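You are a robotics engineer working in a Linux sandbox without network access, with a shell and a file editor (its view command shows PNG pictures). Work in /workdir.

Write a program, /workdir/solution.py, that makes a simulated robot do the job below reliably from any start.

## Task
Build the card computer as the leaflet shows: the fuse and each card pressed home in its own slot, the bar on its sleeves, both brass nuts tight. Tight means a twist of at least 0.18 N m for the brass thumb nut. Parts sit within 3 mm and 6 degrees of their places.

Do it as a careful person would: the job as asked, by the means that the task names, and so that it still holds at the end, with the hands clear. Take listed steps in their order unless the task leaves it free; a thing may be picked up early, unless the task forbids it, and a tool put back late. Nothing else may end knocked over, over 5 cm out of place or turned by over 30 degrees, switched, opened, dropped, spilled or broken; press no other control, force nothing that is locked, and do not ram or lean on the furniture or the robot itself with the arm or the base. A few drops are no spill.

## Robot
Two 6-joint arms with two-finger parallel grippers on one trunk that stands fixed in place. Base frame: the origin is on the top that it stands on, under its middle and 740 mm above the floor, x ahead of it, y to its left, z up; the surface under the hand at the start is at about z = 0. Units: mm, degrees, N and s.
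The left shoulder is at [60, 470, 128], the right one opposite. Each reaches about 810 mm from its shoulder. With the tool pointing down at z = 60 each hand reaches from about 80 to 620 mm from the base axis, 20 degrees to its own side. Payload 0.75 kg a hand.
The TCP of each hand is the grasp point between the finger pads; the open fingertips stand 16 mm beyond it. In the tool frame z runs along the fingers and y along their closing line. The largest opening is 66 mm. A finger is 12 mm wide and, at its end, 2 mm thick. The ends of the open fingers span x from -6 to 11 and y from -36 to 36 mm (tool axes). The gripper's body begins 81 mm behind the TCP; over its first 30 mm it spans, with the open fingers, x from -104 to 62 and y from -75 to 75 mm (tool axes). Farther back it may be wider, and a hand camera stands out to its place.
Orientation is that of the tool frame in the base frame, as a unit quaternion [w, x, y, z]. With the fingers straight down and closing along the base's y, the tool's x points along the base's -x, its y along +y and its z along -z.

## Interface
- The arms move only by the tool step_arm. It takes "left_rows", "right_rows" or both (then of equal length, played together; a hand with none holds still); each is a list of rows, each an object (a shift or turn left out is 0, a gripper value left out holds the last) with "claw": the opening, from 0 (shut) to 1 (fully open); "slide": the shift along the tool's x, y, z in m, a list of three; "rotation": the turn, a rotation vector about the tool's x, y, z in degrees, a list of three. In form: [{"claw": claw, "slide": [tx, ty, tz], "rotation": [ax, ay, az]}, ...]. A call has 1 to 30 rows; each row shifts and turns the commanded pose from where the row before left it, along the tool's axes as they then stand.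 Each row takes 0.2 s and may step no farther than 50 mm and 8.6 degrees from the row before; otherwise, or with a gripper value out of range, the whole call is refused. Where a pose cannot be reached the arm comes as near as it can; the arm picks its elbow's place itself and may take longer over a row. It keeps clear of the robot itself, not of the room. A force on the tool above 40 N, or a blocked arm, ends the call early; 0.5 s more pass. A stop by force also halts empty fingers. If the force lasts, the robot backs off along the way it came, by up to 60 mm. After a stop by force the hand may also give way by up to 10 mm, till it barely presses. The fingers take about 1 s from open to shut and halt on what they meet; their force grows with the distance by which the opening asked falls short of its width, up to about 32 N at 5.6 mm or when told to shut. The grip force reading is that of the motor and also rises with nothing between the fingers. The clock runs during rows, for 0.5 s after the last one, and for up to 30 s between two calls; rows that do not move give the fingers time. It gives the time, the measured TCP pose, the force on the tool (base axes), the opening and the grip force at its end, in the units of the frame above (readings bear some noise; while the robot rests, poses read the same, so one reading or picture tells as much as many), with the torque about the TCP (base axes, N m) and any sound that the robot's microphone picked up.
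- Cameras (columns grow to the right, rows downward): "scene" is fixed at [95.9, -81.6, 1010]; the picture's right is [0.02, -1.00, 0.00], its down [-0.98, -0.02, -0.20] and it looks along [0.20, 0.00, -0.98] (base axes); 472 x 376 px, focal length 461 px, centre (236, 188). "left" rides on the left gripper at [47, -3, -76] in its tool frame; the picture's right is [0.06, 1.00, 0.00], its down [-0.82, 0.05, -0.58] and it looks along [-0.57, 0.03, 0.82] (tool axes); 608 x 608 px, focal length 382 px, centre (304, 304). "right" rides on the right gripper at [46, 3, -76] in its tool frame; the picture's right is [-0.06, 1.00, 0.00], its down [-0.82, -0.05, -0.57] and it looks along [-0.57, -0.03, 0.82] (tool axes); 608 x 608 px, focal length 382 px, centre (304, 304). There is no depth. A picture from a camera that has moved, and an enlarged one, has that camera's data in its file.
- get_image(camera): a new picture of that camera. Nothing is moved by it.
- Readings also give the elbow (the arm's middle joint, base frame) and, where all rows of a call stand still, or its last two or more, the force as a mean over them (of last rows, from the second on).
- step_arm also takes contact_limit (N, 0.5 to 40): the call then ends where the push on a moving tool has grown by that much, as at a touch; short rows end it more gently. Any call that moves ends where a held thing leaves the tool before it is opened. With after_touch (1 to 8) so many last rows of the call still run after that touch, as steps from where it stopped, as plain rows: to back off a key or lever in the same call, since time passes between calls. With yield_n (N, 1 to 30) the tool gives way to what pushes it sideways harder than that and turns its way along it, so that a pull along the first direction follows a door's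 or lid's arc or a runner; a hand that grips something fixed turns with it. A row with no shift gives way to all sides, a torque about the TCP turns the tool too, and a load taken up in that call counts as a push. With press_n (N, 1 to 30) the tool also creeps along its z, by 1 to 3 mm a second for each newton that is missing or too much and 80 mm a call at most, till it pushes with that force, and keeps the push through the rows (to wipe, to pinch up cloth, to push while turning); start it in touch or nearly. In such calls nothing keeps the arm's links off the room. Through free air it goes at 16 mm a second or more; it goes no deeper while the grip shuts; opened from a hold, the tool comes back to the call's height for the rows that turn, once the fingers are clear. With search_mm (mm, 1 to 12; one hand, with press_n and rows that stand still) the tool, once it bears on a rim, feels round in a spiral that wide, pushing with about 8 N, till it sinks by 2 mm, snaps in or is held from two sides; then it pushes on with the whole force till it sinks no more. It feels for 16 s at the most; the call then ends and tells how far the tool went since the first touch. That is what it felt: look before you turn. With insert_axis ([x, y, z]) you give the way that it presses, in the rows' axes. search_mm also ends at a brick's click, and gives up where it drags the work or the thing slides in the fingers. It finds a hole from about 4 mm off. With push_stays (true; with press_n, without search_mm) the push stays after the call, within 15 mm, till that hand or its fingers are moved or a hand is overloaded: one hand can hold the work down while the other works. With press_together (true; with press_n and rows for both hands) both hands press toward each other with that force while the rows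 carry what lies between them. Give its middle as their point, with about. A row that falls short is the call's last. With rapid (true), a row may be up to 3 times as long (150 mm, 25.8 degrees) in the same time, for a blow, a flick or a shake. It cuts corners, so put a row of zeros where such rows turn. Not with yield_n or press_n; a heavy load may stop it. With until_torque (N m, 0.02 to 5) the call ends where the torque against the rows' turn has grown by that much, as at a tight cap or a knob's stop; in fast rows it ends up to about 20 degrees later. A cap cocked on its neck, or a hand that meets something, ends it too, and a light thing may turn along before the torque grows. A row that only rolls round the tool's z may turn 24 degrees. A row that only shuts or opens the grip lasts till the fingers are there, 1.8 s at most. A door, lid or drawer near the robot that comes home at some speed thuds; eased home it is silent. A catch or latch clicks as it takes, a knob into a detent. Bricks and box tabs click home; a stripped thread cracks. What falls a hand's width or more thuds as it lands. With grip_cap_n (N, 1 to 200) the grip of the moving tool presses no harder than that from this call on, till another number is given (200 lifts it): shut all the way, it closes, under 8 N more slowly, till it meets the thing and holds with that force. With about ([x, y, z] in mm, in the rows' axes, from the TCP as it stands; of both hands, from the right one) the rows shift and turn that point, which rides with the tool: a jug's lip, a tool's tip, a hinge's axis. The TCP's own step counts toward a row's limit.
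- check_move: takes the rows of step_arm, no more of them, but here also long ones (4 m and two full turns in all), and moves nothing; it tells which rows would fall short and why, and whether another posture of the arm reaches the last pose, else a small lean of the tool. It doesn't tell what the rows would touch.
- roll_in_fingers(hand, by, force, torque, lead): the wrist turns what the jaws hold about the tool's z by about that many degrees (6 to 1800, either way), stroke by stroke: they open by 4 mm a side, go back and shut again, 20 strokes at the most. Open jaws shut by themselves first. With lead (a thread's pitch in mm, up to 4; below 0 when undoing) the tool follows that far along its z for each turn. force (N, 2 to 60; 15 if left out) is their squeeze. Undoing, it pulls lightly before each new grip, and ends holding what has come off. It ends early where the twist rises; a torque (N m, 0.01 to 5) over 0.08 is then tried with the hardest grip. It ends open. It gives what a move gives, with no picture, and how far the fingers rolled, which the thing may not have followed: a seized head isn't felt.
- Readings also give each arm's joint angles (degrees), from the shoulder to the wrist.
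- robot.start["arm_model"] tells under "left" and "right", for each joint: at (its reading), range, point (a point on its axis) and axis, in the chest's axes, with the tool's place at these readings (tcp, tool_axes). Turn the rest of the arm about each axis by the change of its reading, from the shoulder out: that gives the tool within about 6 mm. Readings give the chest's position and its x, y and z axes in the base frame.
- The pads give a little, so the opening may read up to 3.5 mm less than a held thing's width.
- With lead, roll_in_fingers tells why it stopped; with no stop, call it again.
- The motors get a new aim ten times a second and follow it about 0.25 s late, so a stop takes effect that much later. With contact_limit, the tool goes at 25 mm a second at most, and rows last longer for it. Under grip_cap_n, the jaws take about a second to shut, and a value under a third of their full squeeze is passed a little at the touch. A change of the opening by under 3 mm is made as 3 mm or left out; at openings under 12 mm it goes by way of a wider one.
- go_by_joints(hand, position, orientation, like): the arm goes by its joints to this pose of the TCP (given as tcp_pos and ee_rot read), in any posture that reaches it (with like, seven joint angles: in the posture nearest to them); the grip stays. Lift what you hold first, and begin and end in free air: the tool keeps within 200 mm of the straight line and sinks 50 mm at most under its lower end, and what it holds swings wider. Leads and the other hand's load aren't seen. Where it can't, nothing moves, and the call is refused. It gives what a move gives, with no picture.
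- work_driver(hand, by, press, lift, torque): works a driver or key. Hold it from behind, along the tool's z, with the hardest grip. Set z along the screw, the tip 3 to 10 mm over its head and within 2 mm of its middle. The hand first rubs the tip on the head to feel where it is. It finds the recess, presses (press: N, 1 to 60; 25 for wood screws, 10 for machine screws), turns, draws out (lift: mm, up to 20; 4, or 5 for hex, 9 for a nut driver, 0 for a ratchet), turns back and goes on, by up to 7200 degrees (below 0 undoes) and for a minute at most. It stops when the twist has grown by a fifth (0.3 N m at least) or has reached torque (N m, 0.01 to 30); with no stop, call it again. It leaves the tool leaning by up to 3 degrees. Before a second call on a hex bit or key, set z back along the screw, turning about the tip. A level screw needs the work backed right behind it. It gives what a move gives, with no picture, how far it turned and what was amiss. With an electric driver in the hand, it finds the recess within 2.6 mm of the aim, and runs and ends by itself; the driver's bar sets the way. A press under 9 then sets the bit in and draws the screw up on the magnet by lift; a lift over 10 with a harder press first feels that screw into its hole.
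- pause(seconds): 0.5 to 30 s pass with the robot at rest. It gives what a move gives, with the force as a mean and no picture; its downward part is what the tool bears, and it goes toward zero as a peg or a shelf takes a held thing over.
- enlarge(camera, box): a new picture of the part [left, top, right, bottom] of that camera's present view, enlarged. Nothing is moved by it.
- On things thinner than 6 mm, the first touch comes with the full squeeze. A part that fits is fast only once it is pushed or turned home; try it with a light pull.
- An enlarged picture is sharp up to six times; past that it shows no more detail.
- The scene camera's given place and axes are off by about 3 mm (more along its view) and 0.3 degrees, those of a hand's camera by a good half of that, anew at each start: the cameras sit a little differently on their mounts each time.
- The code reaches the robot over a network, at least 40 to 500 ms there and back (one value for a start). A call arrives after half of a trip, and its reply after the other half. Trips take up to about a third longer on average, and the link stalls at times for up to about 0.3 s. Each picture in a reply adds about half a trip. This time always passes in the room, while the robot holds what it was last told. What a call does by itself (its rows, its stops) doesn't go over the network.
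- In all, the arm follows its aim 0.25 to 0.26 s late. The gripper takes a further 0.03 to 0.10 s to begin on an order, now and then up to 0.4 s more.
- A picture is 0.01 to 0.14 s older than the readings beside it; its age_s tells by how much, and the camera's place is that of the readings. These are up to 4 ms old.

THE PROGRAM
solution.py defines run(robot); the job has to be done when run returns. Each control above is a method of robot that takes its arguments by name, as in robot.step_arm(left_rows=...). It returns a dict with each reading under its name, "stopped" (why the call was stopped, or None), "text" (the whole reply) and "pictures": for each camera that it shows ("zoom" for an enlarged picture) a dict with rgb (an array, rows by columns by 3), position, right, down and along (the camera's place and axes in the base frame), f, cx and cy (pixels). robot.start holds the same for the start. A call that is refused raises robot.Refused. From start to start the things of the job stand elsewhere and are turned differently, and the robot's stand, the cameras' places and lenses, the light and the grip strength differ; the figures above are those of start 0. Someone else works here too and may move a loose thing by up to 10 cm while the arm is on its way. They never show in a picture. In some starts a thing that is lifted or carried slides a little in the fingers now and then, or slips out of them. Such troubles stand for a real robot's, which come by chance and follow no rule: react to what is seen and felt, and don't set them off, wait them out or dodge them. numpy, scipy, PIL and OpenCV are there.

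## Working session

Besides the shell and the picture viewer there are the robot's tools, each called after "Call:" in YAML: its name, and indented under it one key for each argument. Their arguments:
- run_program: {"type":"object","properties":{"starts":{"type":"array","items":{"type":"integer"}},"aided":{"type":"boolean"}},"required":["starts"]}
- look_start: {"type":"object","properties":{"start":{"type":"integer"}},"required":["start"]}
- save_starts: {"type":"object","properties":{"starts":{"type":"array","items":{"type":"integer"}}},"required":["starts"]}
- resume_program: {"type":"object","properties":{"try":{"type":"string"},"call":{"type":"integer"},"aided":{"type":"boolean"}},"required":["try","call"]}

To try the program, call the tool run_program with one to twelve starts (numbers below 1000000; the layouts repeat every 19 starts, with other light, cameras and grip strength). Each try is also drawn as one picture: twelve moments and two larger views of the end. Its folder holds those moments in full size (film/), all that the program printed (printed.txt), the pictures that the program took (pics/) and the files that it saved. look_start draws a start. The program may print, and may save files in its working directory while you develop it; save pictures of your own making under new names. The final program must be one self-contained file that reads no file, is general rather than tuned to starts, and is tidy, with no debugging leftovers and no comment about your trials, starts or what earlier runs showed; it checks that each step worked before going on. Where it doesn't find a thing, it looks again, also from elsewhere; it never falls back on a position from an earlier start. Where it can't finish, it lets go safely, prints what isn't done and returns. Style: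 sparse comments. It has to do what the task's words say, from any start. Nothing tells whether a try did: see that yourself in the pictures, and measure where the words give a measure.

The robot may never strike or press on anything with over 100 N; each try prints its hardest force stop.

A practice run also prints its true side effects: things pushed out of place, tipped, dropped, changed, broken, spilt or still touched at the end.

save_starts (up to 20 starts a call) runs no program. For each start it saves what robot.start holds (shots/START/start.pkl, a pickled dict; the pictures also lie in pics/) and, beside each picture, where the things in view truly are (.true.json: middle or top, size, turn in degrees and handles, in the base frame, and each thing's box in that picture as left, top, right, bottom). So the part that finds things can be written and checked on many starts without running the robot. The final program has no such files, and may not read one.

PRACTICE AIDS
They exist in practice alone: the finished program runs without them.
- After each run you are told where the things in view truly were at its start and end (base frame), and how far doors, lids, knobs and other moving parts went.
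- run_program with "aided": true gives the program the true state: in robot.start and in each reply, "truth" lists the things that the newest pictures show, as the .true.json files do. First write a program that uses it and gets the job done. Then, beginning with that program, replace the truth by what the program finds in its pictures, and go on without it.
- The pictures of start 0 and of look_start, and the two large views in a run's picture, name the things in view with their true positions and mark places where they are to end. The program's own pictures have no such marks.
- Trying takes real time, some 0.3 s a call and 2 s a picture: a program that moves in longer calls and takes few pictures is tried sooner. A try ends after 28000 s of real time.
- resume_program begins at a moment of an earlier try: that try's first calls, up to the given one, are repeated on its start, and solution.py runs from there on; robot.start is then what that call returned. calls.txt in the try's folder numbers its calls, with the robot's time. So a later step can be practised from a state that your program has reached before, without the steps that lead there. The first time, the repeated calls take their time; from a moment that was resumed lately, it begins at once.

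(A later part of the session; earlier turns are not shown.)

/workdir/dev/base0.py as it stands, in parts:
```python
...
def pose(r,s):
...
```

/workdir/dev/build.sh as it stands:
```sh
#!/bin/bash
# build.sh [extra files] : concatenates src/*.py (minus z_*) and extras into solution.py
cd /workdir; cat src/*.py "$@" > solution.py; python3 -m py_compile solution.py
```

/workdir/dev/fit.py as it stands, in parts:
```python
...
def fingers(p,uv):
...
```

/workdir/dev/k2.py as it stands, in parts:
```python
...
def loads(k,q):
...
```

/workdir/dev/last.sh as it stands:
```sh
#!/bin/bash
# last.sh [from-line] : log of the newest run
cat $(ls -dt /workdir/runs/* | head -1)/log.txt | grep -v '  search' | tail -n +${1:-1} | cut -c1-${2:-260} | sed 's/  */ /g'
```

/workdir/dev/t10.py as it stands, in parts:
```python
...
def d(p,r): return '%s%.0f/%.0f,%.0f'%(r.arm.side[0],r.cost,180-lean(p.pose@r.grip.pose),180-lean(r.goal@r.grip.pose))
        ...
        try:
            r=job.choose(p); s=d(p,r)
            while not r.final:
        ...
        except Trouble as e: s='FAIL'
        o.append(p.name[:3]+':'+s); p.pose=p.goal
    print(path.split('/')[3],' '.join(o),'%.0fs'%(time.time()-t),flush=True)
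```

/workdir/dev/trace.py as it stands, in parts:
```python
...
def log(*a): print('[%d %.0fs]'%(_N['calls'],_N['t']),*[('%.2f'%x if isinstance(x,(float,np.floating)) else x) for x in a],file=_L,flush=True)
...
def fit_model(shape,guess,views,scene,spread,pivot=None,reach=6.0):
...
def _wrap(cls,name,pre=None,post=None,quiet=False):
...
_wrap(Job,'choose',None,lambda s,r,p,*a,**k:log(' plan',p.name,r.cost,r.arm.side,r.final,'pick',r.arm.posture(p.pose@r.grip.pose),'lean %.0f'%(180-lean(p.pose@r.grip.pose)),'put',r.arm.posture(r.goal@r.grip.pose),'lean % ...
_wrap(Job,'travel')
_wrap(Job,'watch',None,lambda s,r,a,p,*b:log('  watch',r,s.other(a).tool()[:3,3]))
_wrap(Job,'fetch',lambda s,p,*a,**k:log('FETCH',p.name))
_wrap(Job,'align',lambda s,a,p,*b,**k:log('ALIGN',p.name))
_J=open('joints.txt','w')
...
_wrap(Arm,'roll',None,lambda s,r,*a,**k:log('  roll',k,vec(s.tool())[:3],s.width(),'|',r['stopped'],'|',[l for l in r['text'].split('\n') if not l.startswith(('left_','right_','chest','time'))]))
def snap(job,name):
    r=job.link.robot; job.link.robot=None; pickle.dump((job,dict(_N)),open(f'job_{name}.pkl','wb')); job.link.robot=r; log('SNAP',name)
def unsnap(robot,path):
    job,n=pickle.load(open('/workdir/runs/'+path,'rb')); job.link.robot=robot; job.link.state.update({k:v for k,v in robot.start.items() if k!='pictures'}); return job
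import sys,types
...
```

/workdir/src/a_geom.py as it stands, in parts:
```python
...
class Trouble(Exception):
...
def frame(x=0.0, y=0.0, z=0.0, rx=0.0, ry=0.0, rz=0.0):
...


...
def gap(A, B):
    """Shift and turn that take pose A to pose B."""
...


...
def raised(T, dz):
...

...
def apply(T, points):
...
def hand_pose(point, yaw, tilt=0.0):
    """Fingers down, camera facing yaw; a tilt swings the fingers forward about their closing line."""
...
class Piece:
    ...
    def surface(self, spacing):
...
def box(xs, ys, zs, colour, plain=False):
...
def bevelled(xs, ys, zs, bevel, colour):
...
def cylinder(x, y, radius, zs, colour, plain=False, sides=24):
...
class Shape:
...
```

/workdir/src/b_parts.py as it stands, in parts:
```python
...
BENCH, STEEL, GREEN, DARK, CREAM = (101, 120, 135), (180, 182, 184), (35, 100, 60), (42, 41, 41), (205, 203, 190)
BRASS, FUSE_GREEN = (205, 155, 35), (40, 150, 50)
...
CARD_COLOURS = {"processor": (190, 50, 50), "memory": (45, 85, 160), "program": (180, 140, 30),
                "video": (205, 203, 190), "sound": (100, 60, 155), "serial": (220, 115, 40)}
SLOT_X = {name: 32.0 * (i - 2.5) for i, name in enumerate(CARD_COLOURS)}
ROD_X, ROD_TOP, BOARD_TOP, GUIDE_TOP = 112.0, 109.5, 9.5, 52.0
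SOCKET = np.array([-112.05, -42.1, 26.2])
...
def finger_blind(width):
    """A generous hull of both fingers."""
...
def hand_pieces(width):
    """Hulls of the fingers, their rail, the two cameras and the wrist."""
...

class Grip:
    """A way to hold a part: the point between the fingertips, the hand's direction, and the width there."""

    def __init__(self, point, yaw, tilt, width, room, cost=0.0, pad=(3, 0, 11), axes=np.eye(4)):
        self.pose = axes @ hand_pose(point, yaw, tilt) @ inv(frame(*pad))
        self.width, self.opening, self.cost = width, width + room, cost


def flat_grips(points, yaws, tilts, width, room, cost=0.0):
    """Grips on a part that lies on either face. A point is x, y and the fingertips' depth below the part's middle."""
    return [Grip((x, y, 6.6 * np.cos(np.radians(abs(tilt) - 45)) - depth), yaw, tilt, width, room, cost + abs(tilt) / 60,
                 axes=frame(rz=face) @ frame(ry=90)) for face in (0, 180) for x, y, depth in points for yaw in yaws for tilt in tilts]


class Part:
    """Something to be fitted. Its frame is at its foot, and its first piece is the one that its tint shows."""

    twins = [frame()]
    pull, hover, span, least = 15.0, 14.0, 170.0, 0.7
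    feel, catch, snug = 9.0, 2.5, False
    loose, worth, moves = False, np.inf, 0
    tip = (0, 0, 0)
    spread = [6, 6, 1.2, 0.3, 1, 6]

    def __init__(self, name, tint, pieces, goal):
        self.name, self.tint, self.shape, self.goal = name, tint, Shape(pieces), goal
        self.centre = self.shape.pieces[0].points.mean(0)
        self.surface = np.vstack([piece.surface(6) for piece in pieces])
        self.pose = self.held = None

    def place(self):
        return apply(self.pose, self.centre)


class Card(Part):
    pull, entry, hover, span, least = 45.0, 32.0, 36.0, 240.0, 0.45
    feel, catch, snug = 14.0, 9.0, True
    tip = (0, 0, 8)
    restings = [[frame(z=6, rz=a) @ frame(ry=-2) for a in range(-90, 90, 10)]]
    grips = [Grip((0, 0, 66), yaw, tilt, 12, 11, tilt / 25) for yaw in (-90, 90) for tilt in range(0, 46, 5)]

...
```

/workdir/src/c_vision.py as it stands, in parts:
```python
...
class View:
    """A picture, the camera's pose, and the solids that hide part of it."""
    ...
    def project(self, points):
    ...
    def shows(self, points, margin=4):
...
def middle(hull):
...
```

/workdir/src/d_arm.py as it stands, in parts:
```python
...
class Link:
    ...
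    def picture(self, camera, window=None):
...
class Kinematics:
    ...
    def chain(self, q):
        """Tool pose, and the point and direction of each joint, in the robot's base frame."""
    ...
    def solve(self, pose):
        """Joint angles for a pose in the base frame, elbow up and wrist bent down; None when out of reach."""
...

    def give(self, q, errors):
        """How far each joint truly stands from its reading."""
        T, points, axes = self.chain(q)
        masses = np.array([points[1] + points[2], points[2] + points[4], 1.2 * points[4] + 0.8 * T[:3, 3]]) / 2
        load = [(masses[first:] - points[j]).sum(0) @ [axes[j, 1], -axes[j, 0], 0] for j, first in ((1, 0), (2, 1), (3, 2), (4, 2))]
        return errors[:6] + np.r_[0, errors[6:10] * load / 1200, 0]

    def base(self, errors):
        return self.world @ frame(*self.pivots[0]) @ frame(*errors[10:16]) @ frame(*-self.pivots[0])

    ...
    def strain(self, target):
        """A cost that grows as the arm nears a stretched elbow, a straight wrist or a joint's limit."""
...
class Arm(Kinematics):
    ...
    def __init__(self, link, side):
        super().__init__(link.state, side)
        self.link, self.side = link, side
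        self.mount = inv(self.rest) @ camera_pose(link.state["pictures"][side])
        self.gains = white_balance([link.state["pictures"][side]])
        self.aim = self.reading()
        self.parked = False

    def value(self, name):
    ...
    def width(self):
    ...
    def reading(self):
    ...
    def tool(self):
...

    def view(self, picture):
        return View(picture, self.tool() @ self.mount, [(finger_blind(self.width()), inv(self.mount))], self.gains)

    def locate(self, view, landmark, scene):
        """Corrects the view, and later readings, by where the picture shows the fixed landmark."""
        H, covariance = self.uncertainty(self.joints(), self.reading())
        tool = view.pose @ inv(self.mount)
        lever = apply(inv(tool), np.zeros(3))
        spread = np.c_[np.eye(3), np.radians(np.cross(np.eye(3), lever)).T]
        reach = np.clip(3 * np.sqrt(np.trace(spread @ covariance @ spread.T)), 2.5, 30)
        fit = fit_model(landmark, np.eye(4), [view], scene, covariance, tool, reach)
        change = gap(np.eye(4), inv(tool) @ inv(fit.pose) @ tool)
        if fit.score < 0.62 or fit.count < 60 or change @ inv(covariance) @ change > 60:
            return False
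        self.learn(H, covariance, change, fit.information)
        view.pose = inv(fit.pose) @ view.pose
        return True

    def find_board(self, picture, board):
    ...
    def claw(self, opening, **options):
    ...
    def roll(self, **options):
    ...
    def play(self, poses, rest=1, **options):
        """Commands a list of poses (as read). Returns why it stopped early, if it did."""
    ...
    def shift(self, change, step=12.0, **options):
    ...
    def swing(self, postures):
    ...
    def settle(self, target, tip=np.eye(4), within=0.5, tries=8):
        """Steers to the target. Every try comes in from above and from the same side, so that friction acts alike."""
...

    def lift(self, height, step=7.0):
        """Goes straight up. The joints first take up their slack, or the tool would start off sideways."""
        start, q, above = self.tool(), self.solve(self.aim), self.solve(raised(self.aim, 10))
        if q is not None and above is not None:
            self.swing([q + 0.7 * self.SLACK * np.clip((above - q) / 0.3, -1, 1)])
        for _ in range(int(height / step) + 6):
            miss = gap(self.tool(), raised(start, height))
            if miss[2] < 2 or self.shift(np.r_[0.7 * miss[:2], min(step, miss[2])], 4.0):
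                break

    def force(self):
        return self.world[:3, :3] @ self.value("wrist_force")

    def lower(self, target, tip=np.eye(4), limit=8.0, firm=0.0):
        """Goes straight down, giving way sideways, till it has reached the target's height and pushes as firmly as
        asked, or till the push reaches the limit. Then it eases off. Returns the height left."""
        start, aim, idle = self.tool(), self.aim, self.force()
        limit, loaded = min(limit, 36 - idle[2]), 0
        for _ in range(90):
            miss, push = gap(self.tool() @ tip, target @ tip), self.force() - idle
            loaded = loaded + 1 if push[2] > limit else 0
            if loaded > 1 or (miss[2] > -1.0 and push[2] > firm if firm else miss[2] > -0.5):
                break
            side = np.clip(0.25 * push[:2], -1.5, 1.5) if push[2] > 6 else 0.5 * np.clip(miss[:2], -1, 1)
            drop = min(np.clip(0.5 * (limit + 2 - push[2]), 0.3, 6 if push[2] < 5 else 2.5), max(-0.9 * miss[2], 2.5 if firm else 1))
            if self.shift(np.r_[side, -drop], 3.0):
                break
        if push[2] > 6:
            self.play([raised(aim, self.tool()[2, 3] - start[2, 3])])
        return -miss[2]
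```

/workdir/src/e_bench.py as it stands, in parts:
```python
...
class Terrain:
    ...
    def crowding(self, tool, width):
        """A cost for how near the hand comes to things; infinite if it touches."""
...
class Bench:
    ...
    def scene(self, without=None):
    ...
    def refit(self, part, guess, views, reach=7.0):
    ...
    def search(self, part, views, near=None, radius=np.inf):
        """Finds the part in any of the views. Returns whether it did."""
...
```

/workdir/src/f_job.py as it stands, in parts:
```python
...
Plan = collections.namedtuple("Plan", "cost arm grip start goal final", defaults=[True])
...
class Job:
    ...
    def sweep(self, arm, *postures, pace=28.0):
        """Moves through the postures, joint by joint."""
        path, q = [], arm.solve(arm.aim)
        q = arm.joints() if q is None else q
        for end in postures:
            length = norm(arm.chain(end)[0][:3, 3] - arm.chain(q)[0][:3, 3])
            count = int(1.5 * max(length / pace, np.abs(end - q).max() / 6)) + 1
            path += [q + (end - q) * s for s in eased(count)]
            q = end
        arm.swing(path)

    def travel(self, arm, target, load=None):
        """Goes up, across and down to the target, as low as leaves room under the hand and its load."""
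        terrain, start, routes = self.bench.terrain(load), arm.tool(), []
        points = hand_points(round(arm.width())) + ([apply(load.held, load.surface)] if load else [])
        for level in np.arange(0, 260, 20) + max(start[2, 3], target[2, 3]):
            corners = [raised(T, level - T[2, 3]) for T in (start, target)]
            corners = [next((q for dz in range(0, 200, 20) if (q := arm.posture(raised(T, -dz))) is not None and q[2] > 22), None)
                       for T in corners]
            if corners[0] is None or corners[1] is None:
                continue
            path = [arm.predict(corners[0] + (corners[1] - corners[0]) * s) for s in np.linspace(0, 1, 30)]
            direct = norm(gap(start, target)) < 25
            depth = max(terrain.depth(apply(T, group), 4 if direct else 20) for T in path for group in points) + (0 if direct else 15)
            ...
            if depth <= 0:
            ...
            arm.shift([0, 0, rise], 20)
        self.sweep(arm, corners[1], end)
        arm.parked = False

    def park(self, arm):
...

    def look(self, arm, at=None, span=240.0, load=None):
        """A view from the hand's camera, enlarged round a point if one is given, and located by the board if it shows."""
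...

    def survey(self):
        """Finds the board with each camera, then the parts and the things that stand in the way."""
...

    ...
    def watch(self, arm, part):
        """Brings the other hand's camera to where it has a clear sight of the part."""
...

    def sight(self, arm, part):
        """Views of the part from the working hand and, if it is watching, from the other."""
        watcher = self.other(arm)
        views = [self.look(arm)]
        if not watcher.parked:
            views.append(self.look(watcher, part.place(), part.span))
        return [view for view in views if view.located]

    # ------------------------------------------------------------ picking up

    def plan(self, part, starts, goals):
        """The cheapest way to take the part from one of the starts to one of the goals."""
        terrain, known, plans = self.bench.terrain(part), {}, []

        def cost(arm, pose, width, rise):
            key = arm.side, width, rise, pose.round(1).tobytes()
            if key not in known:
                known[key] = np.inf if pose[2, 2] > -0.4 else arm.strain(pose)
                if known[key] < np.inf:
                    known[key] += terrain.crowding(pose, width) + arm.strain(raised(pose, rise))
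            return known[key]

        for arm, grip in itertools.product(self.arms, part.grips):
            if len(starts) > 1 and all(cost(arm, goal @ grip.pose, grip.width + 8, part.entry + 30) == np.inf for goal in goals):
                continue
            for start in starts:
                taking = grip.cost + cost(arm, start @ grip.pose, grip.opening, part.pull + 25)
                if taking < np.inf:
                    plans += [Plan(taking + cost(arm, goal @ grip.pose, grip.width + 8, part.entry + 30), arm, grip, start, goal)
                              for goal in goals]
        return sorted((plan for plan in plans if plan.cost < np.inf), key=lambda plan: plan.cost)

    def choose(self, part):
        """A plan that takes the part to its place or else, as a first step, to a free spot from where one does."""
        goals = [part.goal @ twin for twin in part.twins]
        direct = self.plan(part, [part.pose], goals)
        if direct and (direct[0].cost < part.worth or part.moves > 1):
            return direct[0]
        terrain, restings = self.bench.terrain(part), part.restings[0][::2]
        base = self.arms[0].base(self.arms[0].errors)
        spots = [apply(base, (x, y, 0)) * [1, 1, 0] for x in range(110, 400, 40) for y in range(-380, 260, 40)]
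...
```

```bash
cd /workdir && head -3 runs/019_start2/calls.txt | cut -c1-200; sed -n '172,175p' runs/019_start2/calls.txt | cut -c1-160; python3 - <<'E'
p='src/b_parts.py'; s=open(p).read()
i=s.index("class Grip:")
s=s[:i]+'''class Grip:
    """A way to hold a part: the point between the fingertips, the hand's direction, and the width there."""

    def __init__(self, point, yaw, tilt, width=0.0, room=0.0, cost=0.0, pad=(3, 0, 11), axes=np.eye(4)):
        self.pose = axes @ hand_pose(point, yaw, tilt) @ inv(frame(*pad))
        self.width, self.opening, self.cost = width, width + room, cost


def upright_grips(height, yaws, tilts, width, room):
    """Grips from above. The camera sees best when the fingers are swung back a little."""
    return [Grip((0, 0, height), yaw, tilt, width, room, abs(tilt + 10) / 25 + max(tilt, 0) / 12) for yaw in yaws for tilt in tilts]


def flat_grips(points, yaws, tilts, width, room, cost=0.0):
    """Grips on a part that lies on either face. A point is x, y and the fingertips' depth below the part's middle."""
    return [Grip((x, y, 6.6 * np.cos(np.radians(abs(tilt) - 45)) - depth), yaw, tilt, width, room, cost + abs(tilt) / 60,
                 axes=frame(rz=face) @ frame(ry=90)) for face in (0, 180) for x, y, depth in points for yaw in yaws for tilt in tilts]


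def pushes(point, yaws):
    """Ways to press on a point with the shut fingers."""
    return [Grip(point, yaw, tilt, cost=abs(tilt) / 8, pad=(3 + 4.6 * np.sign(tilt), 0, 15.75)) for yaw in yaws for tilt in range(-40, 41, 5)]


class Part:
    """Something to be fitted. Its frame is at its foot, and its first piece is the one that its tint shows."""

    twins = [frame()]           # turns that leave it the same
    spread = [6, 6, 1.2, 0.3, 1, 6]
    tip = (0, 0, 0)             # what has to meet its place
    pull = 15.0                 # lift that frees it from its holder
    catch = 2.5                 # height over its place down to which a light push takes it
    feel = 8.0                  # that push
    least = 0.7                 # share of its edges that a picture has to show
    span = 170.0
    presses, loose, moves = [], False, 0

    def __init__(self, name, tint, pieces, goal):
        self.name, self.tint, self.shape, self.goal = name, tint, Shape(pieces), goal
        self.centre = self.shape.pieces[0].points.mean(0)
        self.surface = np.vstack([piece.surface(6) for piece in pieces])
        self.pose = self.held = None
        self.done = False

    def place(self):
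        return apply(self.pose, self.centre)


class Card(Part):
    pull, entry, catch, feel, least, span = 45.0, 30.5, 9.0, 10.0, 0.5, 240.0
    tip = (0, 0, 8)
    restings = [[frame(z=6, rz=a) @ frame(ry=-2) for a in range(-90, 90, 10)]]
    grips = upright_grips(66, (-90, 90), range(-40, 46, 5), 12, 11)
    presses = pushes((0, 3, 76), (-90, 90))

    def __init__(self, name):
        pieces = [bevelled((-6, 6), (-25, 25), (58, 76), 1.3, CARD_COLOURS[name]), box((-0.8, 0.8), (-50, 50), (8, 61.8), GREEN),
                  box((-0.8, 0.8), (-25, 34), (0, 8), (150, 115, 40))]
        super().__init__(f"{name} card", name, pieces, frame(SLOT_X[name], 0, 13.8))


class Fuse(Part):
    entry, catch, feel, loose = 12.2, 9.5, 10.0, True
    tip = (0, 0, -12)
    twins = [frame(), frame(rz=180)]
    restings = [[frame(z=z, rz=a) @ frame(ry=90) for a in range(0, 360, 15)] for z in (4.4, 4.4 + BOARD_TOP)]
    spread = [5, 5, 5, 9, 9, 9]
    grips = (flat_grips([(-11, 0, 3.2)], (0, 180), range(-55, 56, 5), 29, 12)
             + flat_grips([(-4.3, y, 3.2) for y in (-8.5, 8.5)], (-90, 90), range(-30, 41, 10), 33, 12, 1.0))
    presses = pushes((0, 0, 20.8), range(0, 360, 90))

    def __init__(self):
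        pieces = [box((-4.1, 4.1), (-14.5, 14.5), (0, 20.8), FUSE_GREEN)]
        pieces += [box((-0.4, 0.4), (4.5 * s, 12.4 * s), (-12.1, 0), STEEL) for s in (-1, 1)]
        super().__init__("fuse", "fuse", pieces, frame(*SOCKET))


class Sleeve(Part):
    pull, entry, loose = 32.0, 100.0, True
    twins = [frame(rz=a) for a in range(0, 360, 15)]
    restings = [[frame()], [frame(z=6)]]
    spread = [6, 6, 1.2, 0.5, 0.5, 0.01]
    grips = upright_grips(66, range(0, 360, 15), range(-50, 61, 10), 14, 18)

    def __init__(self, x):
        super().__init__("sleeve", "black", [cylinder(0, 0, 6.95, (0, 81), (25, 25, 25))], frame(x, 0, BOARD_TOP))


class Bar(Part):
    entry, span = 19.0, 300.0
    twins = [frame(), frame(rz=180)]
    restings = [[frame(z=14, rz=a) for a in range(-90, 90, 2)]]
    spread = [12, 6, 1.5, 0.5, 0.3, 4]
    grips = upright_grips(4.5, (0, 180), range(-20, 31, 10), 20, 16)

    def __init__(self):
        pieces = [box((-124, 124), (-10, 10), (0, 8), STEEL)] + [cylinder(x, 0, 3.3, (7.9, 8.02), DARK, sides=10) for x in (-ROD_X, ROD_X)]
        super().__init__("bar", "steel", pieces, frame(0, 0, BOARD_TOP + 81))


class Nut(Part):
    entry, catch, feel, loose = 11.0, 10.0, 5.0, True
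    twins = [frame(rz=a) for a in range(0, 360, 15)]
    restings = [[frame()]]
    spread = [6, 6, 1.2, 0.5, 0.5, 0.01]
    grips = [Grip((0, 0, 9), yaw, 0, 24.6, 16, pad=(0, 0, 10)) for yaw in range(0, 360, 15)]

    def __init__(self, x):
        pieces = [cylinder(0, 0, 12.3, (5, 13), BRASS), cylinder(0, 0, 6.5, (0, 5), BRASS, True, 12)]
        super().__init__("nut", "brass", pieces, frame(x, 0, BOARD_TOP + 89))
'''
open(p,'w').write(s)

p='src/d_arm.py'; s=open(p).read()
a=s.index("    def give(self"); b=s.index("    def base(self")
s=s[:a]+'''    def loads(self, q):
        """The weight's leverage on each joint."""
        T, points, axes = self.chain(q)
        masses = np.array([points[1] + points[2], points[2] + points[4], 1.2 * points[4] + 0.8 * T[:3, 3]]) / 2
        load = [(masses[first:] - points[j]).sum(0) @ [axes[j, 1], -axes[j, 0], 0] for j, first in ((1, 0), (2, 1), (3, 2), (4, 2))]
        return np.r_[0, load, 0] / 1200

    def give(self, q, errors):
        """How far each joint truly stands from its reading."""
        return errors[:6] + np.r_[0, errors[6:10], 0] * self.loads(q)

    def command(self, q):
        """The joint angles to ask for, as the shoulder comes to rest below its command."""
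        return q - [0, 2.3, 0, 0, 0, 0] * (self.loads(q) - self.loads(self.zero))

'''+s[b:]
s=s.replace("        self.parked = False\n","        self.parked, self.anchor = False, None\n")
a=s.index("    def view(self, picture)"); b=s.index("    def locate(self")
s=s[:a]+'''    def view(self, picture):
        """The picture with its camera's pose: the one last located, if the arm has not moved since."""
        still = self.anchor is not None and norm(gap(self.anchor[0], self.reading())) < 0.15
        view = View(picture, self.anchor[1] if still else self.tool() @ self.mount, [(finger_blind(self.width()), inv(self.mount))], self.gains)
        view.located = still
        return view

'''+s[b:]
s=s.replace('''        view.pose = inv(fit.pose) @ view.pose
        return True
''','''        view.pose, view.located = inv(fit.pose) @ view.pose, True
        self.anchor = self.reading(), view.pose
        return True
''')
a=s.index("    def lift(self"); 
s=s[:a]+'''    def lift(self, height, step=7.0):
        """Goes straight up. The joints first take up their slack, or the tool would start off sideways."""
        start, q, above = self.tool(), self.solve(self.aim), self.solve(raised(self.aim, 10))
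        if q is not None and above is not None:
            self.swing([q + 0.7 * self.SLACK * np.clip((above - q) / 0.3, -1, 1)])
        for count in range(int(height / step) + 6):
            miss = gap(self.tool(), raised(start, height))
            if miss[2] < 3 or self.shift(np.r_[0.7 * miss[:2], min(step + 2 * count, miss[2] + 1)], 4.0):
                break

    def force(self):
        return self.world[:3, :3] @ self.value("wrist_force")

    def lower(self, target, tip=np.eye(4), limit=8.0, firm=0.0):
        """Goes straight down, giving way sideways, till it has reached the target's height and pushes as firmly as
        asked, or till the push stays at the limit. Then it eases off. Returns the height left."""
        start, aim, idle = self.tool(), self.aim, self.force()
        limit, stalls, left = min(limit, 36 - idle[2]), 0, np.inf
        for count in range(90):
            miss, push = gap(self.tool() @ tip, target @ tip), self.force() - idle
            stalls = stalls + 1 if push[2] > limit - 1.5 and left + miss[2] < 0.5 else 0
            left = -miss[2]
            if stalls > 2 or (left < 1.0 and push[2] > firm if firm else left < 0.5):
                break
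            side = (0 if firm else 0.5) * np.clip(miss[:2], -1.2, 1.2) + (push[2] > 5) * np.clip(0.2 * push[:2], -1.5, 1.5)
            drop = np.clip(0.4 * (limit + 1 - push[2]), 0, 2.5) if push[2] > 3.5 else min(4 + count, 7)
            if self.shift(np.r_[side, -min(drop, max(0.9 * left, 2.5 if firm else 1))], 3.0):
                break
        if push[2] > 5:
            self.play([raised(aim, self.tool()[2, 3] - start[2, 3])])
        return left
'''
open(p,'w').write(s)

p='src/f_job.py'; s=open(p).read()
s=s.replace('''        for end in postures:
            length''','''        for end in map(arm.command, postures):
            length''')
s=s.replace("        self.sweep(arm, corners[1], end)\n","""        self.sweep(arm, corners[1], end)
""")
a=s.index("    def look(self"); b=s.index("    def survey(self")
s=s[:a]+'''    def look(self, arm, at=None, span=240.0):
        """A view from the hand's camera, enlarged round a point if one is given, and located by the board if it shows."""
        window = None
        if at is not None:
            whole = arm.view(self.link.start_pictures[arm.side])
            if not whole.located:
                whole = self.look(arm)
            pixel, depth = whole.project(at)
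            half = float(np.clip(whole.f * span / depth / 2, 51, 300))
            corner = np.clip(pixel - half, 0, whole.size - 2 * half)
            window = [int(v) for v in np.r_[corner, corner + 2 * half]]
        view = arm.view(self.link.picture(arm.side, window))
        other = self.other(arm)
        view.blinds.append((Shape(hand_pieces(other.width())), inv(view.pose) @ other.tool()))
        if not view.located:
            arm.locate(view, self.bench.board, self.bench.scene()[1:])
        return view

'''+s[b:]
a=s.index("    def sight(self")
s=s[:a]+'''    def sight(self, arm, part):
        """Views of the part from the working hand and, if it is watching, from the other."""
        watcher = self.other(arm)
        views = [] if watcher.parked else [self.look(watcher, part.place(), part.span)]
        return [self.look(arm)] + [view for view in views if view.located]

    # ------------------------------------------------------------ choosing a grip

    def effort(self, arm, pose, width, rise, terrain):
        cost = np.inf if pose[2, 2] > -0.4 else arm.strain(pose)
        if cost < np.inf:
            cost += terrain.crowding(pose, width)
        return cost + arm.strain(raised(pose, rise)) if cost < np.inf else cost

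    def plans(self, part, starts, goals):
        """The ways to take the part from one of the starts to one of the goals, the cheapest first."""
        terrain, known, ways, plans = self.bench.terrain(part), {}, [], []

        def effort(arm, pose, width, rise):
            key = arm.side, width, rise, (pose.round(1) + 0.0).tobytes()
            if key not in known:
                known[key] = self.effort(arm, pose, width, rise, terrain)
            return known[key]

        for arm, grip in itertools.product(self.arms, part.grips):
            if len(starts) > 1 or effort(arm, starts[0] @ grip.pose, grip.opening, part.pull + 25) < np.inf:
                ways += [(grip.cost + effort(arm, goal @ grip.pose, grip.width + 8, part.entry + 30), arm, grip, goal) for goal in goals]
        ways = sorted((way for way in ways if way[0] < np.inf), key=lambda way: way[0])
        if len(starts) > 1:
            ways = list({(way[2].pose.round(1)[2, 2], way[0].round(1)): way for way in ways}.values())[:10]
        for (cost, arm, grip, goal), start in itertools.product(ways, starts):
            plans.append(Plan(cost + effort(arm, start @ grip.pose, grip.opening, part.pull + 25), arm, grip, start, goal))
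        return sorted((plan for plan in plans if plan.cost < np.inf), key=lambda plan: plan.cost)

    def choose(self, part, aside=False):
        """A plan that takes the part to its place or else, as a first step, to a free spot from where one does."""
        goals = [part.goal @ twin for twin in part.twins]
        direct = [] if aside else self.plans(part, [part.pose], goals)[:1]
        if part.loose and not (direct and (direct[0].cost < 12 or part.moves > 1)):
            terrain, base = self.bench.terrain(part), self.arms[0].base(self.arms[0].errors)
            spots = [apply(base, (x, y, 0)) * [1, 1, 0] for x in range(110, 440, 45) for y in range(-380, 260, 45)]
            spots = [spot for spot in spots if terrain.depth(spot + [[15, 15, 0], [15, -15, 0], [-15, 15, 0], [-15, -15, 0]], 20) <= 0]
            onward = self.plans(part, [frame(*spot) @ resting for spot in spots for resting in part.restings[0]], goals)
            tried = set()
            for later in onward:
                if len(tried) > 60 or (direct and later.cost > direct[0].cost - 6):
                    break
                if id(later.start) not in tried:
                    tried.add(id(later.start))
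                    for first in self.plans(part, [part.pose], [later.start @ twin for twin in part.twins])[:1]:
                        if not direct or first.cost < direct[0].cost - 4:
                            return first._replace(final=False)
        if not direct:
            raise Trouble(f"the {part.name} is out of reach")
        return direct[0]

    # ------------------------------------------------------------ picking up

    def fetch(self, part, aside=False):
        """Picks the part up. Returns the plan that goes with the grip."""
        for _ in range(6):
            plan = self.choose(part, aside)
            arm, grip = plan.arm, plan.grip
            self.park(self.other(arm))
            if arm.width() < 60:
                arm.claw(66)
            self.travel(arm, raised(part.pose @ grip.pose @ frame(z=-15), 30))
            view, expected = self.look(arm), part.pose
            fit = self.bench.refit(part, part.pose, [view], 12)
            if fit.score > part.least:
                part.pose = fit.pose
            elif not self.bench.search(part, [view], part.place(), 130):
                raise Trouble(f"the {part.name} is not where it was")
            if norm(gap(expected, part.pose)) > 14:
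                continue
            target = part.pose @ grip.pose
            arm.claw(grip.opening)
            arm.settle(raised(target, 22), within=1.0, tries=4)
            if arm.lower(target) < 3:
                arm.claw(0)
                part.held = inv(arm.tool()) @ part.pose
                part.held[1, 3] = inv(grip.pose)[1, 3]
                if -4 < arm.width() - grip.width < 2:
                    arm.lift(part.pull)
                    return plan
            part.held = None
            arm.claw(grip.opening)
            arm.lift(35)
        raise Trouble(f"the {part.name} could not be picked up")

    # ------------------------------------------------------------ fitting

    def inspect(self, arm, part, spread):
        """Measures how the part sits in the fingers."""
        part.pose = arm.tool() @ part.held
        views = self.sight(arm, part)
        guess = arm.tool() @ part.held
        for wider in (1, 4):
            fit = fit_model(part.shape, guess, views, self.bench.scene(part), np.multiply(spread, [wider, 1, wider, 1, wider, 1]),
                            arm.tool() @ frame(z=11), 4 * spread[0] * wider ** 0.6)
            if fit.score > part.least:
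                part.pose, part.held = fit.pose, inv(arm.tool()) @ fit.pose
                return
        raise Trouble(f"the {part.name} doesn't show in the hand")

    def insert(self, arm, part, goal):
        """Brings the held part over its place and leads it in as far as a light push takes it."""
        self.travel(arm, raised(goal, part.entry + 24) @ inv(part.held), part)
        part.pose = arm.tool() @ part.held
        self.watch(arm, part)
        tip, ready = frame(*part.tip), raised(goal, part.entry + 3)
        for attempt in range(7):
            self.inspect(arm, part, [2.5, 0.4, 2.5, 1.5, 3.5, 1])
            for _ in range(3):
                arm.settle(ready @ inv(part.held), part.held @ tip, 0.6, 6)
                self.inspect(arm, part, [1, 0.4, 1, 0.7, 1, 0.7])
                miss = gap(part.pose @ tip, ready @ tip)
                if norm(miss[:2]) < 0.8 and norm(miss[3:]) < 1.0:
                    break
            left = arm.lower(goal @ inv(part.held), part.held @ tip, part.feel + attempt)
            if left < part.catch:
                return
            arm.lift(part.entry + 8 - left)
        raise Trouble(f"the {part.name} doesn't go in")

    def release(self, arm, part, grip):
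        part.pose, part.held = arm.tool() @ part.held, None
        arm.claw(grip.width + 10)
        arm.lift(30, 10)

    def set_down(self, arm, part, plan):
        self.travel(arm, raised(plan.goal, 25) @ inv(part.held), part)
        self.inspect(arm, part, [2.5, 0.4, 2.5, 1.5, 3.5, 1])
        target = plan.goal @ inv(part.held)
        arm.settle(raised(target, 8), within=1.5, tries=3)
        arm.lower(raised(target, -4), limit=4)
        self.release(arm, part, plan.grip)
        part.pose, part.moves = plan.goal, part.moves + 1

    def height_left(self, arm, part):
        """How far the part stands above its place, by sight."""
        views = self.sight(arm, part)
        fit = fit_model(part.shape, part.pose, views, self.bench.scene(part), [1, 1, 4, 1.5, 1.5, 0.7], part.pose @ frame(*part.tip), 9)
        if fit.score < part.least:
            raise Trouble(f"the {part.name} doesn't show in its place")
        part.pose = fit.pose
        return fit.pose[2, 3] - part.goal[2, 3]

    def press(self, part):
        """Pushes the part home with the fingertips. Returns the arm that did."""
        terrain = self.bench.terrain(part)
        cost, arm, way = min(((way.cost + self.effort(arm, part.pose @ way.pose, 0, 30, terrain), arm, way)
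                              for arm in self.arms for way in part.presses), key=lambda option: option[0])
        if cost == np.inf:
            raise Trouble(f"the {part.name} is out of reach")
        if norm(self.other(arm).tool()[:3, 3] - part.place()) < 150:
            self.park(self.other(arm))
        self.travel(arm, raised(part.pose @ way.pose, 30))
        arm.claw(0)
        self.look(arm)
        arm.settle(raised(part.pose @ way.pose, 4), within=0.8, tries=5)
        arm.lower(raised(part.pose, part.goal[2, 3] - part.pose[2, 3]) @ way.pose, limit=36, firm=28)
        arm.lift(30, 10)
        arm.claw(40)
        return arm

    def screw(self, arm, part):
        for _ in range(6):
            reply = arm.roll(by=1080, lead=1.0, force=15, torque=0.3)
            if "twist" in str(reply["stopped"]):
                break

    def install(self, part):
        plan = self.fetch(part)
        while not plan.final:
            self.set_down(plan.arm, part, plan)
            plan = self.fetch(part)
        arm = plan.arm
        self.insert(arm, part, plan.goal)
        if part.presses:
            arm.lower(plan.goal @ inv(part.held), part.held @ frame(*part.tip), 32, 24)
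        if isinstance(part, Nut):
            self.screw(arm, part)
        self.release(arm, part, plan.grip)
        part.pose = plan.goal
        self.finish(arm, part)

    def finish(self, arm, part):
        for _ in range(4):
            if self.height_left(arm, part) < 0.9 or not part.presses:
                part.done = True
                return
            arm = self.press(part)
        raise Trouble(f"the {part.name} doesn't go home")
'''
open(p,'w').write(s)
p='dev/trace.py'; s=open(p).read()
s=s.replace("_wrap(Job,'align',lambda s,a,p,*b,**k:log('ALIGN',p.name))","_wrap(Job,'insert',lambda s,a,p,*b,**k:log('INSERT',p.name))\n_wrap(Job,'press',lambda s,p,*b,**k:log('PRESS',p.name))")
s=s.replace("_wrap(Job,'travel')","_wrap(Job,'travel',None,lambda s,r,a,T,*b:log('  travel miss',gap(a.tool(),T)[:3]) if norm(gap(a.tool(),T)[:3])>9 else 0)")
s=s.replace("job.link.robot=robot; job.link.state.update","job.link.robot=robot; renew(job); job.link.state.update")
s=s.replace("def snap(job","""def renew(job):
    old=job.bench.parts; job.bench.parts=Bench().parts; job.bench.board=Bench().board
    for p,o in zip(job.bench.parts,old): p.pose=o.pose; p.done=getattr(o,'done',False); p.held=o.held
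    for a in job.arms: a.anchor=None
def snap(job""")
open(p,'w').write(s)
E
cd dev; python3 t10.py '018_start[123]' '018_start10'
```

```text
1 4.7 s step_arm
2 8.0 s step_arm
3 13.8 s step_arm
172 295.9 s get_image
173 296.4 s enlarge
174 299.1 s step_arm
175 303.6 s step_arm
018_start1 vid:r3/15,15 sou:r3/1,0 ser:r7/25,25 pro:l5/30,30 mem:r1/5,5 pro:r2/6,5 fus:r11/11,10>[-186. -143.]>r2/30,60 sle:r5/40,40 sle:r2/30,30 bar:r1/10,10 nut:r0/0,0 nut:r1/0,0 6s
018_start10 vid:r5/15,15 sou:r6/20,20 ser:r4/25,25 pro:r5/26,25 mem:r3/15,15 pro:l3/30,30 fus:r2/14,0>[  -5. -234.]>r1/25,65 sle:r12/60,60>[  85. -278.]>r3/20,20 sle:l3/40,40 bar:r1/10,10 nut:r2/0,0 nut:r0/0,0 12s
018_start2 vid:r4/20,20 sou:r6/25,25 ser:r8/25,25 pro:r6/25,25 mem:l3/25,25 pro:r3/25,25 fus:r3/36,60 sle:l10/50,50>[-223. -149.]>r3/20,20 sle:r3/40,40 bar:r1/10,10 nut:r4/0,0 nut:r0/0,0 12s
018_start3 vid:r5/25,25 sou:r9/21,20 ser:r4/25,25 pro:l4/25,25 mem:l3/25,25 pro:l3/25,25 fus:l10/10,10>[-189.   33.]>r1/25,65 sle:l10/50,50>[-233. -147.]>r3/50,50 sle:l2/30,30 bar:r1/10,10 nut:r3/0,0 nut:r0/0,0 17s
```

```bash
cd /workdir && python3 - <<'E'
p='src/b_parts.py'; s=open(p).read()
s=s.replace("    presses, loose, moves = [], False, 0\n","    awkward = np.inf            # cost of a grip from which it pays to set the part down elsewhere first\n    presses, moves = [], 0\n")
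s=s.replace("entry, catch, feel, loose = 12.2, 9.5, 10.0, True","entry, catch, feel, awkward = 12.2, 9.5, 10.0, 10.0")
s=s.replace("pull, entry, loose = 32.0, 100.0, True","pull, entry, awkward = 32.0, 100.0, 26.0")
s=s.replace("entry, catch, feel, loose = 11.0, 10.0, 5.0, True","entry, catch, feel, awkward = 11.0, 10.0, 5.0, 16.0")
open(p,'w').write(s)
p='src/f_job.py'; s=open(p).read()
s=s.replace("if part.loose and not (direct and (direct[0].cost < 12 or part.moves > 1)):","if part.awkward < np.inf and not (direct and (direct[0].cost < part.awkward or part.moves > 1)):")
s=s.replace('''    # ------------------------------------------------------------ picking up
''','''    def assign(self, part):
        """Of two like parts, takes the one for this place that suits both places best."""
        for other in self.bench.parts:
            if other.name == part.name and other is not part and not other.done and other.pose is not None:
                costs = []
                for _ in range(2):
                    best = [self.plans(p, [p.pose], [p.goal @ twin for twin in p.twins])[:1] for p in (part, other)]
                    costs.append(sum(plan[0].cost if plan else 40 for plan in best))
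                    part.pose, other.pose = other.pose, part.pose
                if costs[1] < costs[0]:
                    part.pose, other.pose = other.pose, part.pose

    # ------------------------------------------------------------ picking up
''')
s=s.replace('''    def install(self, part):
''','''    def install(self, part):
        self.assign(part)
''')
open(p,'w').write(s)
p='dev/t10.py'; s=open(p).read()
s=s.replace("r=job.choose(p); s=d(p,r)","job.assign(p); r=job.choose(p); s=d(p,r)").replace("p.pose=p.goal","p.pose=p.goal; p.done=True")
open(p,'w').write(s)
E
cat > dev/e12.py <<'E'
def run(robot):
  try:
    job=unsnap(robot,'019_start2/job_1.pkl'); _N['calls']=173; P=job.bench.parts
    job.finish(job.arms[0],P[1])
    for i in (2,7,8,9,10,11):
        job.install(P[i]); snap(job,str(i))
  except Exception: log(traceback.format_exc()[-600:])
E
dev/build.sh dev/trace.py dev/e12.py; cd dev; python3 t10.py '018_start[23]' '018_start10' | sed 's/.*fus/fus/'
```

```text
fus:r2/14,0>[  -5. -234.]>r1/25,65 sle:r7/40,40 sle:l3/40,40 bar:r1/10,10 nut:r2/0,0 nut:r0/0,0 12s
fus:r3/36,60 sle:r5/40,40 sle:l3/30,30 bar:r1/10,10 nut:r4/0,0 nut:r0/0,0 5s
fus:l10/10,10>[-189.   33.]>r1/25,65 sle:r7/50,50 sle:l2/30,30 bar:r1/10,10 nut:r3/0,0 nut:r0/0,0 12s
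```

Call:
resume_program:
  try: "019_start2"
  call: 173

```text
start 2: the program ran to its end; ended at 661 s after 220 calls; force stops 0; side effects: none; picture: runs/020_start2/film.png
truly, at the start (base frame, mm): holding bar middle [286.0, -262.0, 18.0], turned -98.0 degrees; spacer sleeve middle [436.0, 133.0, 46.0], turned 79.0 degrees; spacer sleeve middle [427.0, 88.0, 46.0], turned 79.0 degrees; processor card middle [289.0, 90.0, 44.0], turned -102.0 degrees; memory card middle [195.0, 110.0, 44.0], turned -102.0 degrees; program card middle [352.0, 78.0, 44.0], turned -102.0 degrees; video card middle [226.0, 103.0, 44.0], turned -102.0 degrees; sound card middle [320.0, 84.0, 44.0], turned -102.0 degrees; serial card middle [258.0, 97.0, 44.0], turned -102.0 degrees; green blade fuse middle [217.0, -183.0, 4.0], turned 0.0 degrees; brass thumb nut middle [134.0, -161.0, 7.0], turned 100.0 degrees; brass thumb nut middle [161.0, -51.0, 7.0], turned -51.0 degrees; black thumb nut middle [335.0, 371.0, 79.0], turned -90.0 degrees; burnt regulator module middle [290.0, 462.0, 29.0], turned -90.0 degrees; red scrap tray middle [405.0, 483.0, 14.0], turned -90.0 degrees; pink bar rest middle [286.0, -262.0, 7.0], turned -98.0 degrees
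truly, at the end (base frame, mm): holding bar middle [286.0, -262.0, 18.0], turned -98.0 degrees; spacer sleeve middle [434.0, 132.0, 46.0], turned 78.0 degrees; spacer sleeve middle [452.0, -98.0, 50.0], turned 130.0 degrees; processor card middle [288.0, 89.0, 44.0], turned -102.0 degrees; memory card middle [194.0, 109.0, 44.0], turned -102.0 degrees; program card middle [351.0, 76.0, 44.0], turned -102.0 degrees; video card middle [356.0, -97.0, 52.0], turned -90.0 degrees; sound card middle [388.0, -97.0, 52.0], turned -90.0 degrees; serial card middle [420.0, -97.0, 52.0], turned -90.0 degrees; green blade fuse middle [217.0, -183.0, 4.0], turned 0.0 degrees; brass thumb nut middle [134.0, -161.0, 7.0], turned 100.0 degrees; brass thumb nut middle [161.0, -51.0, 7.0], turned -51.0 degrees; pink peg holder middle [424.0, 83.0, 13.0], turned -101.0 degrees; black thumb nut middle [335.0, 255.0, 79.0], turned -90.0 degrees; pink card holder middle [274.0, 92.0, 18.0], turned -102.0 degrees; power supply cover middle [335.0, 313.0, 53.0], turned -90.0 degrees
```

```bash
cd /workdir; dev/last.sh 1 300
```

```text
[176 0s] fit f001 0.74 184 moved [-2.1 2.9 2.6 2. 1.5 0.3] at [48. 0.3 19.1 1.7 0.4 0.4]
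[176 0s] PRESS sound card
[179 304s] claw 0 0.00 24.40
[184 314s] settle True 4 [ 0.5 0.2 2.4 0.2 -0.2 0. ]
[198 330s] lower 14 [ 3.9 -0. -0.4 0.1 -0.4 -0.1] left 0.4 F 111/3 111/16 111/17 111/20 111/20 111/21 111/24 107/18 106/21 106/25 106/27 106/30 106/32 106/-1
[203 338s] lift 5 [ 0.9 0. 32. -0.6 0.5 0.2]
[207 340s] fit f002 0.75 161 moved [ 0.2 -0.1 -5.5 -1.4 -1.2 -0.1] at [48.2 0.2 13.6 0.3 -0.8 0.3]
[207 340s] FETCH serial card
[207 340s] plan serial card 7.94 right True pick [71.1 35.2 69.1 1.4 49.3 -9.9] lean 25 put [ 39.5 24.1 86.5 21.7 54.4 -61.9] lean 25 
[211 353s] travel miss [ -1. -0. -12.3]
[212 353s] locate right False [ 0. 0. -0. 0. -0. 0.]
[212 353s] fit f003 0.86 74 moved [ 0.7 -0.4 1.9 0. -0.5 -1. ] at [-81.5 193.4 7.1 -0. -1.9 -12.2]
[216 362s] settle True 3 [-0.1 -0.1 2.5 0.1 -0. -0.1]
[221 369s] lower 5 [ 0.8 -0.3 -0. -0.2 0.1 -0.1] left 0.0 F 103/2 96/2 91/3 87/2 84/2
[222 371s] claw 0 10.80 31.00
[229 381s] lift 7 [-0.2 0.9 46.9 -1.4 0.5 0.4]
[229 381s] INSERT serial card
[232 393s] watch True [-25.4 181.5 186.8]
[235 393s] fit f004 0.85 243 moved [ 0.5 -0.8 -0.8 -0.2 -0.4 0.3] at [79.2 -1.2 64.4 -0.8 0.1 0.4]
[241 409s] settle False 6 [ 1.2 -0.1 2.2 0. -0.2 -0.1]
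[244 409s] fit f005 0.79 231 moved [-0.6 0.1 -0.3 0.1 0.3 0.2] at [78.2 0.1 44.7 0.1 0.6 0.2]
[250 424s] settle False 6 [ 0.5 -0.1 -2. 0.1 0. -0. ]
[253 424s] fit f006 0.83 233 moved [-0.2 -0. 0. 0.1 0.1 -0.1] at [79.2 -0. 49.2 0. 0.1 -0. ]
[266 442s] lower 13 [-0.3 0. -6. -0.5 0.2 0.4] left 5.8 F 124/2 120/6 119/10 118/11 115/3 108/2 101/3 97/7 97/9 97/15 96/14 96/13 97/-1
[278 456s] lower 12 [ 0.7 -0.8 0.4 -0.5 0.1 0.2] left -0.5 F 97/6 97/13 97/15 96/18 96/19 96/21 96/22 96/24 96/26 93/22 90/23 90/-2
[283 464s] lift 4 [ 0.2 0.1 27.2 -1.3 0.8 0.1]
[286 464s] fit f007 0.76 180 moved [-0.2 0.3 0. 0.2 -0.3 0.4] at [79.8 0.3 13.8 0.2 -0.3 0.4]
[286 464s] SNAP 2
[286 464s] FETCH sleeve
[286 464s] plan sleeve 4.99 right True pick [ 60.8 41.4 64.4 -18.2 35.2 -154.7] lean 40 put [30.4 32. 80.6 41.8 62.2 86.3] lean 40 
[292 487s] travel miss [ -1.8 0. -14.5]
[293 487s] fit f008 0.96 24 moved [ 0.3 0.1 0.2 0. -0. -0. ] at [ 86.6 184.8 5.7 0. 0. -0. ]
[296 494s] settle True 2 [ 0.5 0.3 -0.3 0.1 0. -0.2]
[301 501s] lower 5 [ 0.5 0.2 0.3 0.1 0.1 -0.2] left -0.3 F 97/3 91/3 85/3 80/2 78/3
[302 502s] claw 0 12.40 31.40
[308 511s] lift 6 [-0.4 0.1 32.8 -0.6 1.3 0.4]
[308 511s] INSERT sleeve
[312 529s] travel miss [ 0.2 -1.6 10.5]
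[313 535s] watch True [ 4.2 186. 284. ]
[316 535s] fit f009 0.72 151 moved [ 0.6 -0.5 -0.5 -0.5 -0.6 -0.2] at [110.9 0.1 123.1 -0.7 0.7 59.8]
[320 546s] settle True 4 [ 0.4 0.2 -0.4 -0.1 0.1 -0.1]
[323 546s] fit f010 0.77 152 moved [-0.4 -0.1 -0.3 0. 0.1 0.1] at [111.1 -0.3 112.6 0.1 -0.1 60.1]
[329 561s] settle True 6 [-0. 0.4 0.7 0.1 -0.2 0. ]
[332 561s] fit f011 0.78 151 moved [ 0. 0.1 0.3 -0. 0.1 -0.1] at [112. -0.2 112.2 -0. 0.3 59.9]
[339 571s] lower 7 [ 1.4 -2.1 -97.4 -0.2 -0.2 0.2] left 98.9 F 179/3 177/7 177/4 177/11 177/13 176/13 175/-2
[341 574s] lift 2 [ 1. -1. 8.7 -0.9 -0.2 0. ]
[344 574s] fit f012 0.82 153 moved [ 1.1 -3.1 1.4 -2.8 -0.8 -0.1] at [113. -3. 117. -3.6 1. 59.7]
[350 589s] settle True 6 [ 0.4 0.3 -0. 0.1 0.1 0.1]
[353 589s] fit f013 0.81 153 moved [-0.4 0.1 -1.2 0. 0. 0.1] at [111.1 -0.3 111.2 -0.2 -0. 60. ]
[357 600s] settle True 4 [ 0.3 0.1 0.6 0.1 -0.2 -0. ]
[360 600s] fit f014 0.80 153 moved [-0. -0. -0.5 -0.1 -0.1 0. ] at [111.6 -0.2 111.3 -0.1 0.2 60. ]
[378 628s] lower 18 [ 0.1 -1.3 -0. -1.2 0.1 -0.3] left 0.0 F 178/3 172/2 168/2 163/5 155/2 148/2 142/2 134/2 129/3 122/3 115/3 107/2 101/4 94/3 88/3 81/3 78/4 78/3
[384 638s] lift 5 [-0.3 0.3 30.3 -1.5 1.3 -0.1]
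[387 638s] fit f015 0.79 117 moved [-0.3 -0.9 -0.5 -0.2 0.1 -0. ] at [111.7 -0.9 9. -0.2 0.2 60. ]
[387 638s] SNAP 7
[387 638s] FETCH sleeve
[387 638s] plan sleeve 2.34 left True pick [ 51.1 33.7 73.2 -25. 79. -74.9] lean 30 put [ 68. 29.3 79.8 19.8 43.1 151.4] lean 30 
[392 660s] travel miss [-1.7 0.4 10.3]
[393 660s] locate left False [ 0. 0. 0. -0. 0. -0.]
[393 660s] fit f016 0.25 24 moved [-3.9 1.8 0.2 -0. -0. 0. ] at [ 96.8 239.2 6.3 -0. 0. 0. ]
[393 660s] TROUBLE in fetch the sleeve is not where it was
[393 660s] Traceback (most recent call last):
 File "solution.py", line 1432, in run
 job.install(P[i]); snap(job,str(i))
 ~~~~~~~~~~~^^^^^^
 File "solution.py", line 1321, in install
 plan = self.fetch(part)
 File "solution.py", line 1379, in w
 try: r=g(self,*a,**k)
 ~^^^^^^^^^^^^^
 File "solution.py", line 1219, in fetch
 raise Trouble(f"the {part.name} is not where it was")
<run_path>.Trouble: the sleeve is not where it was
```

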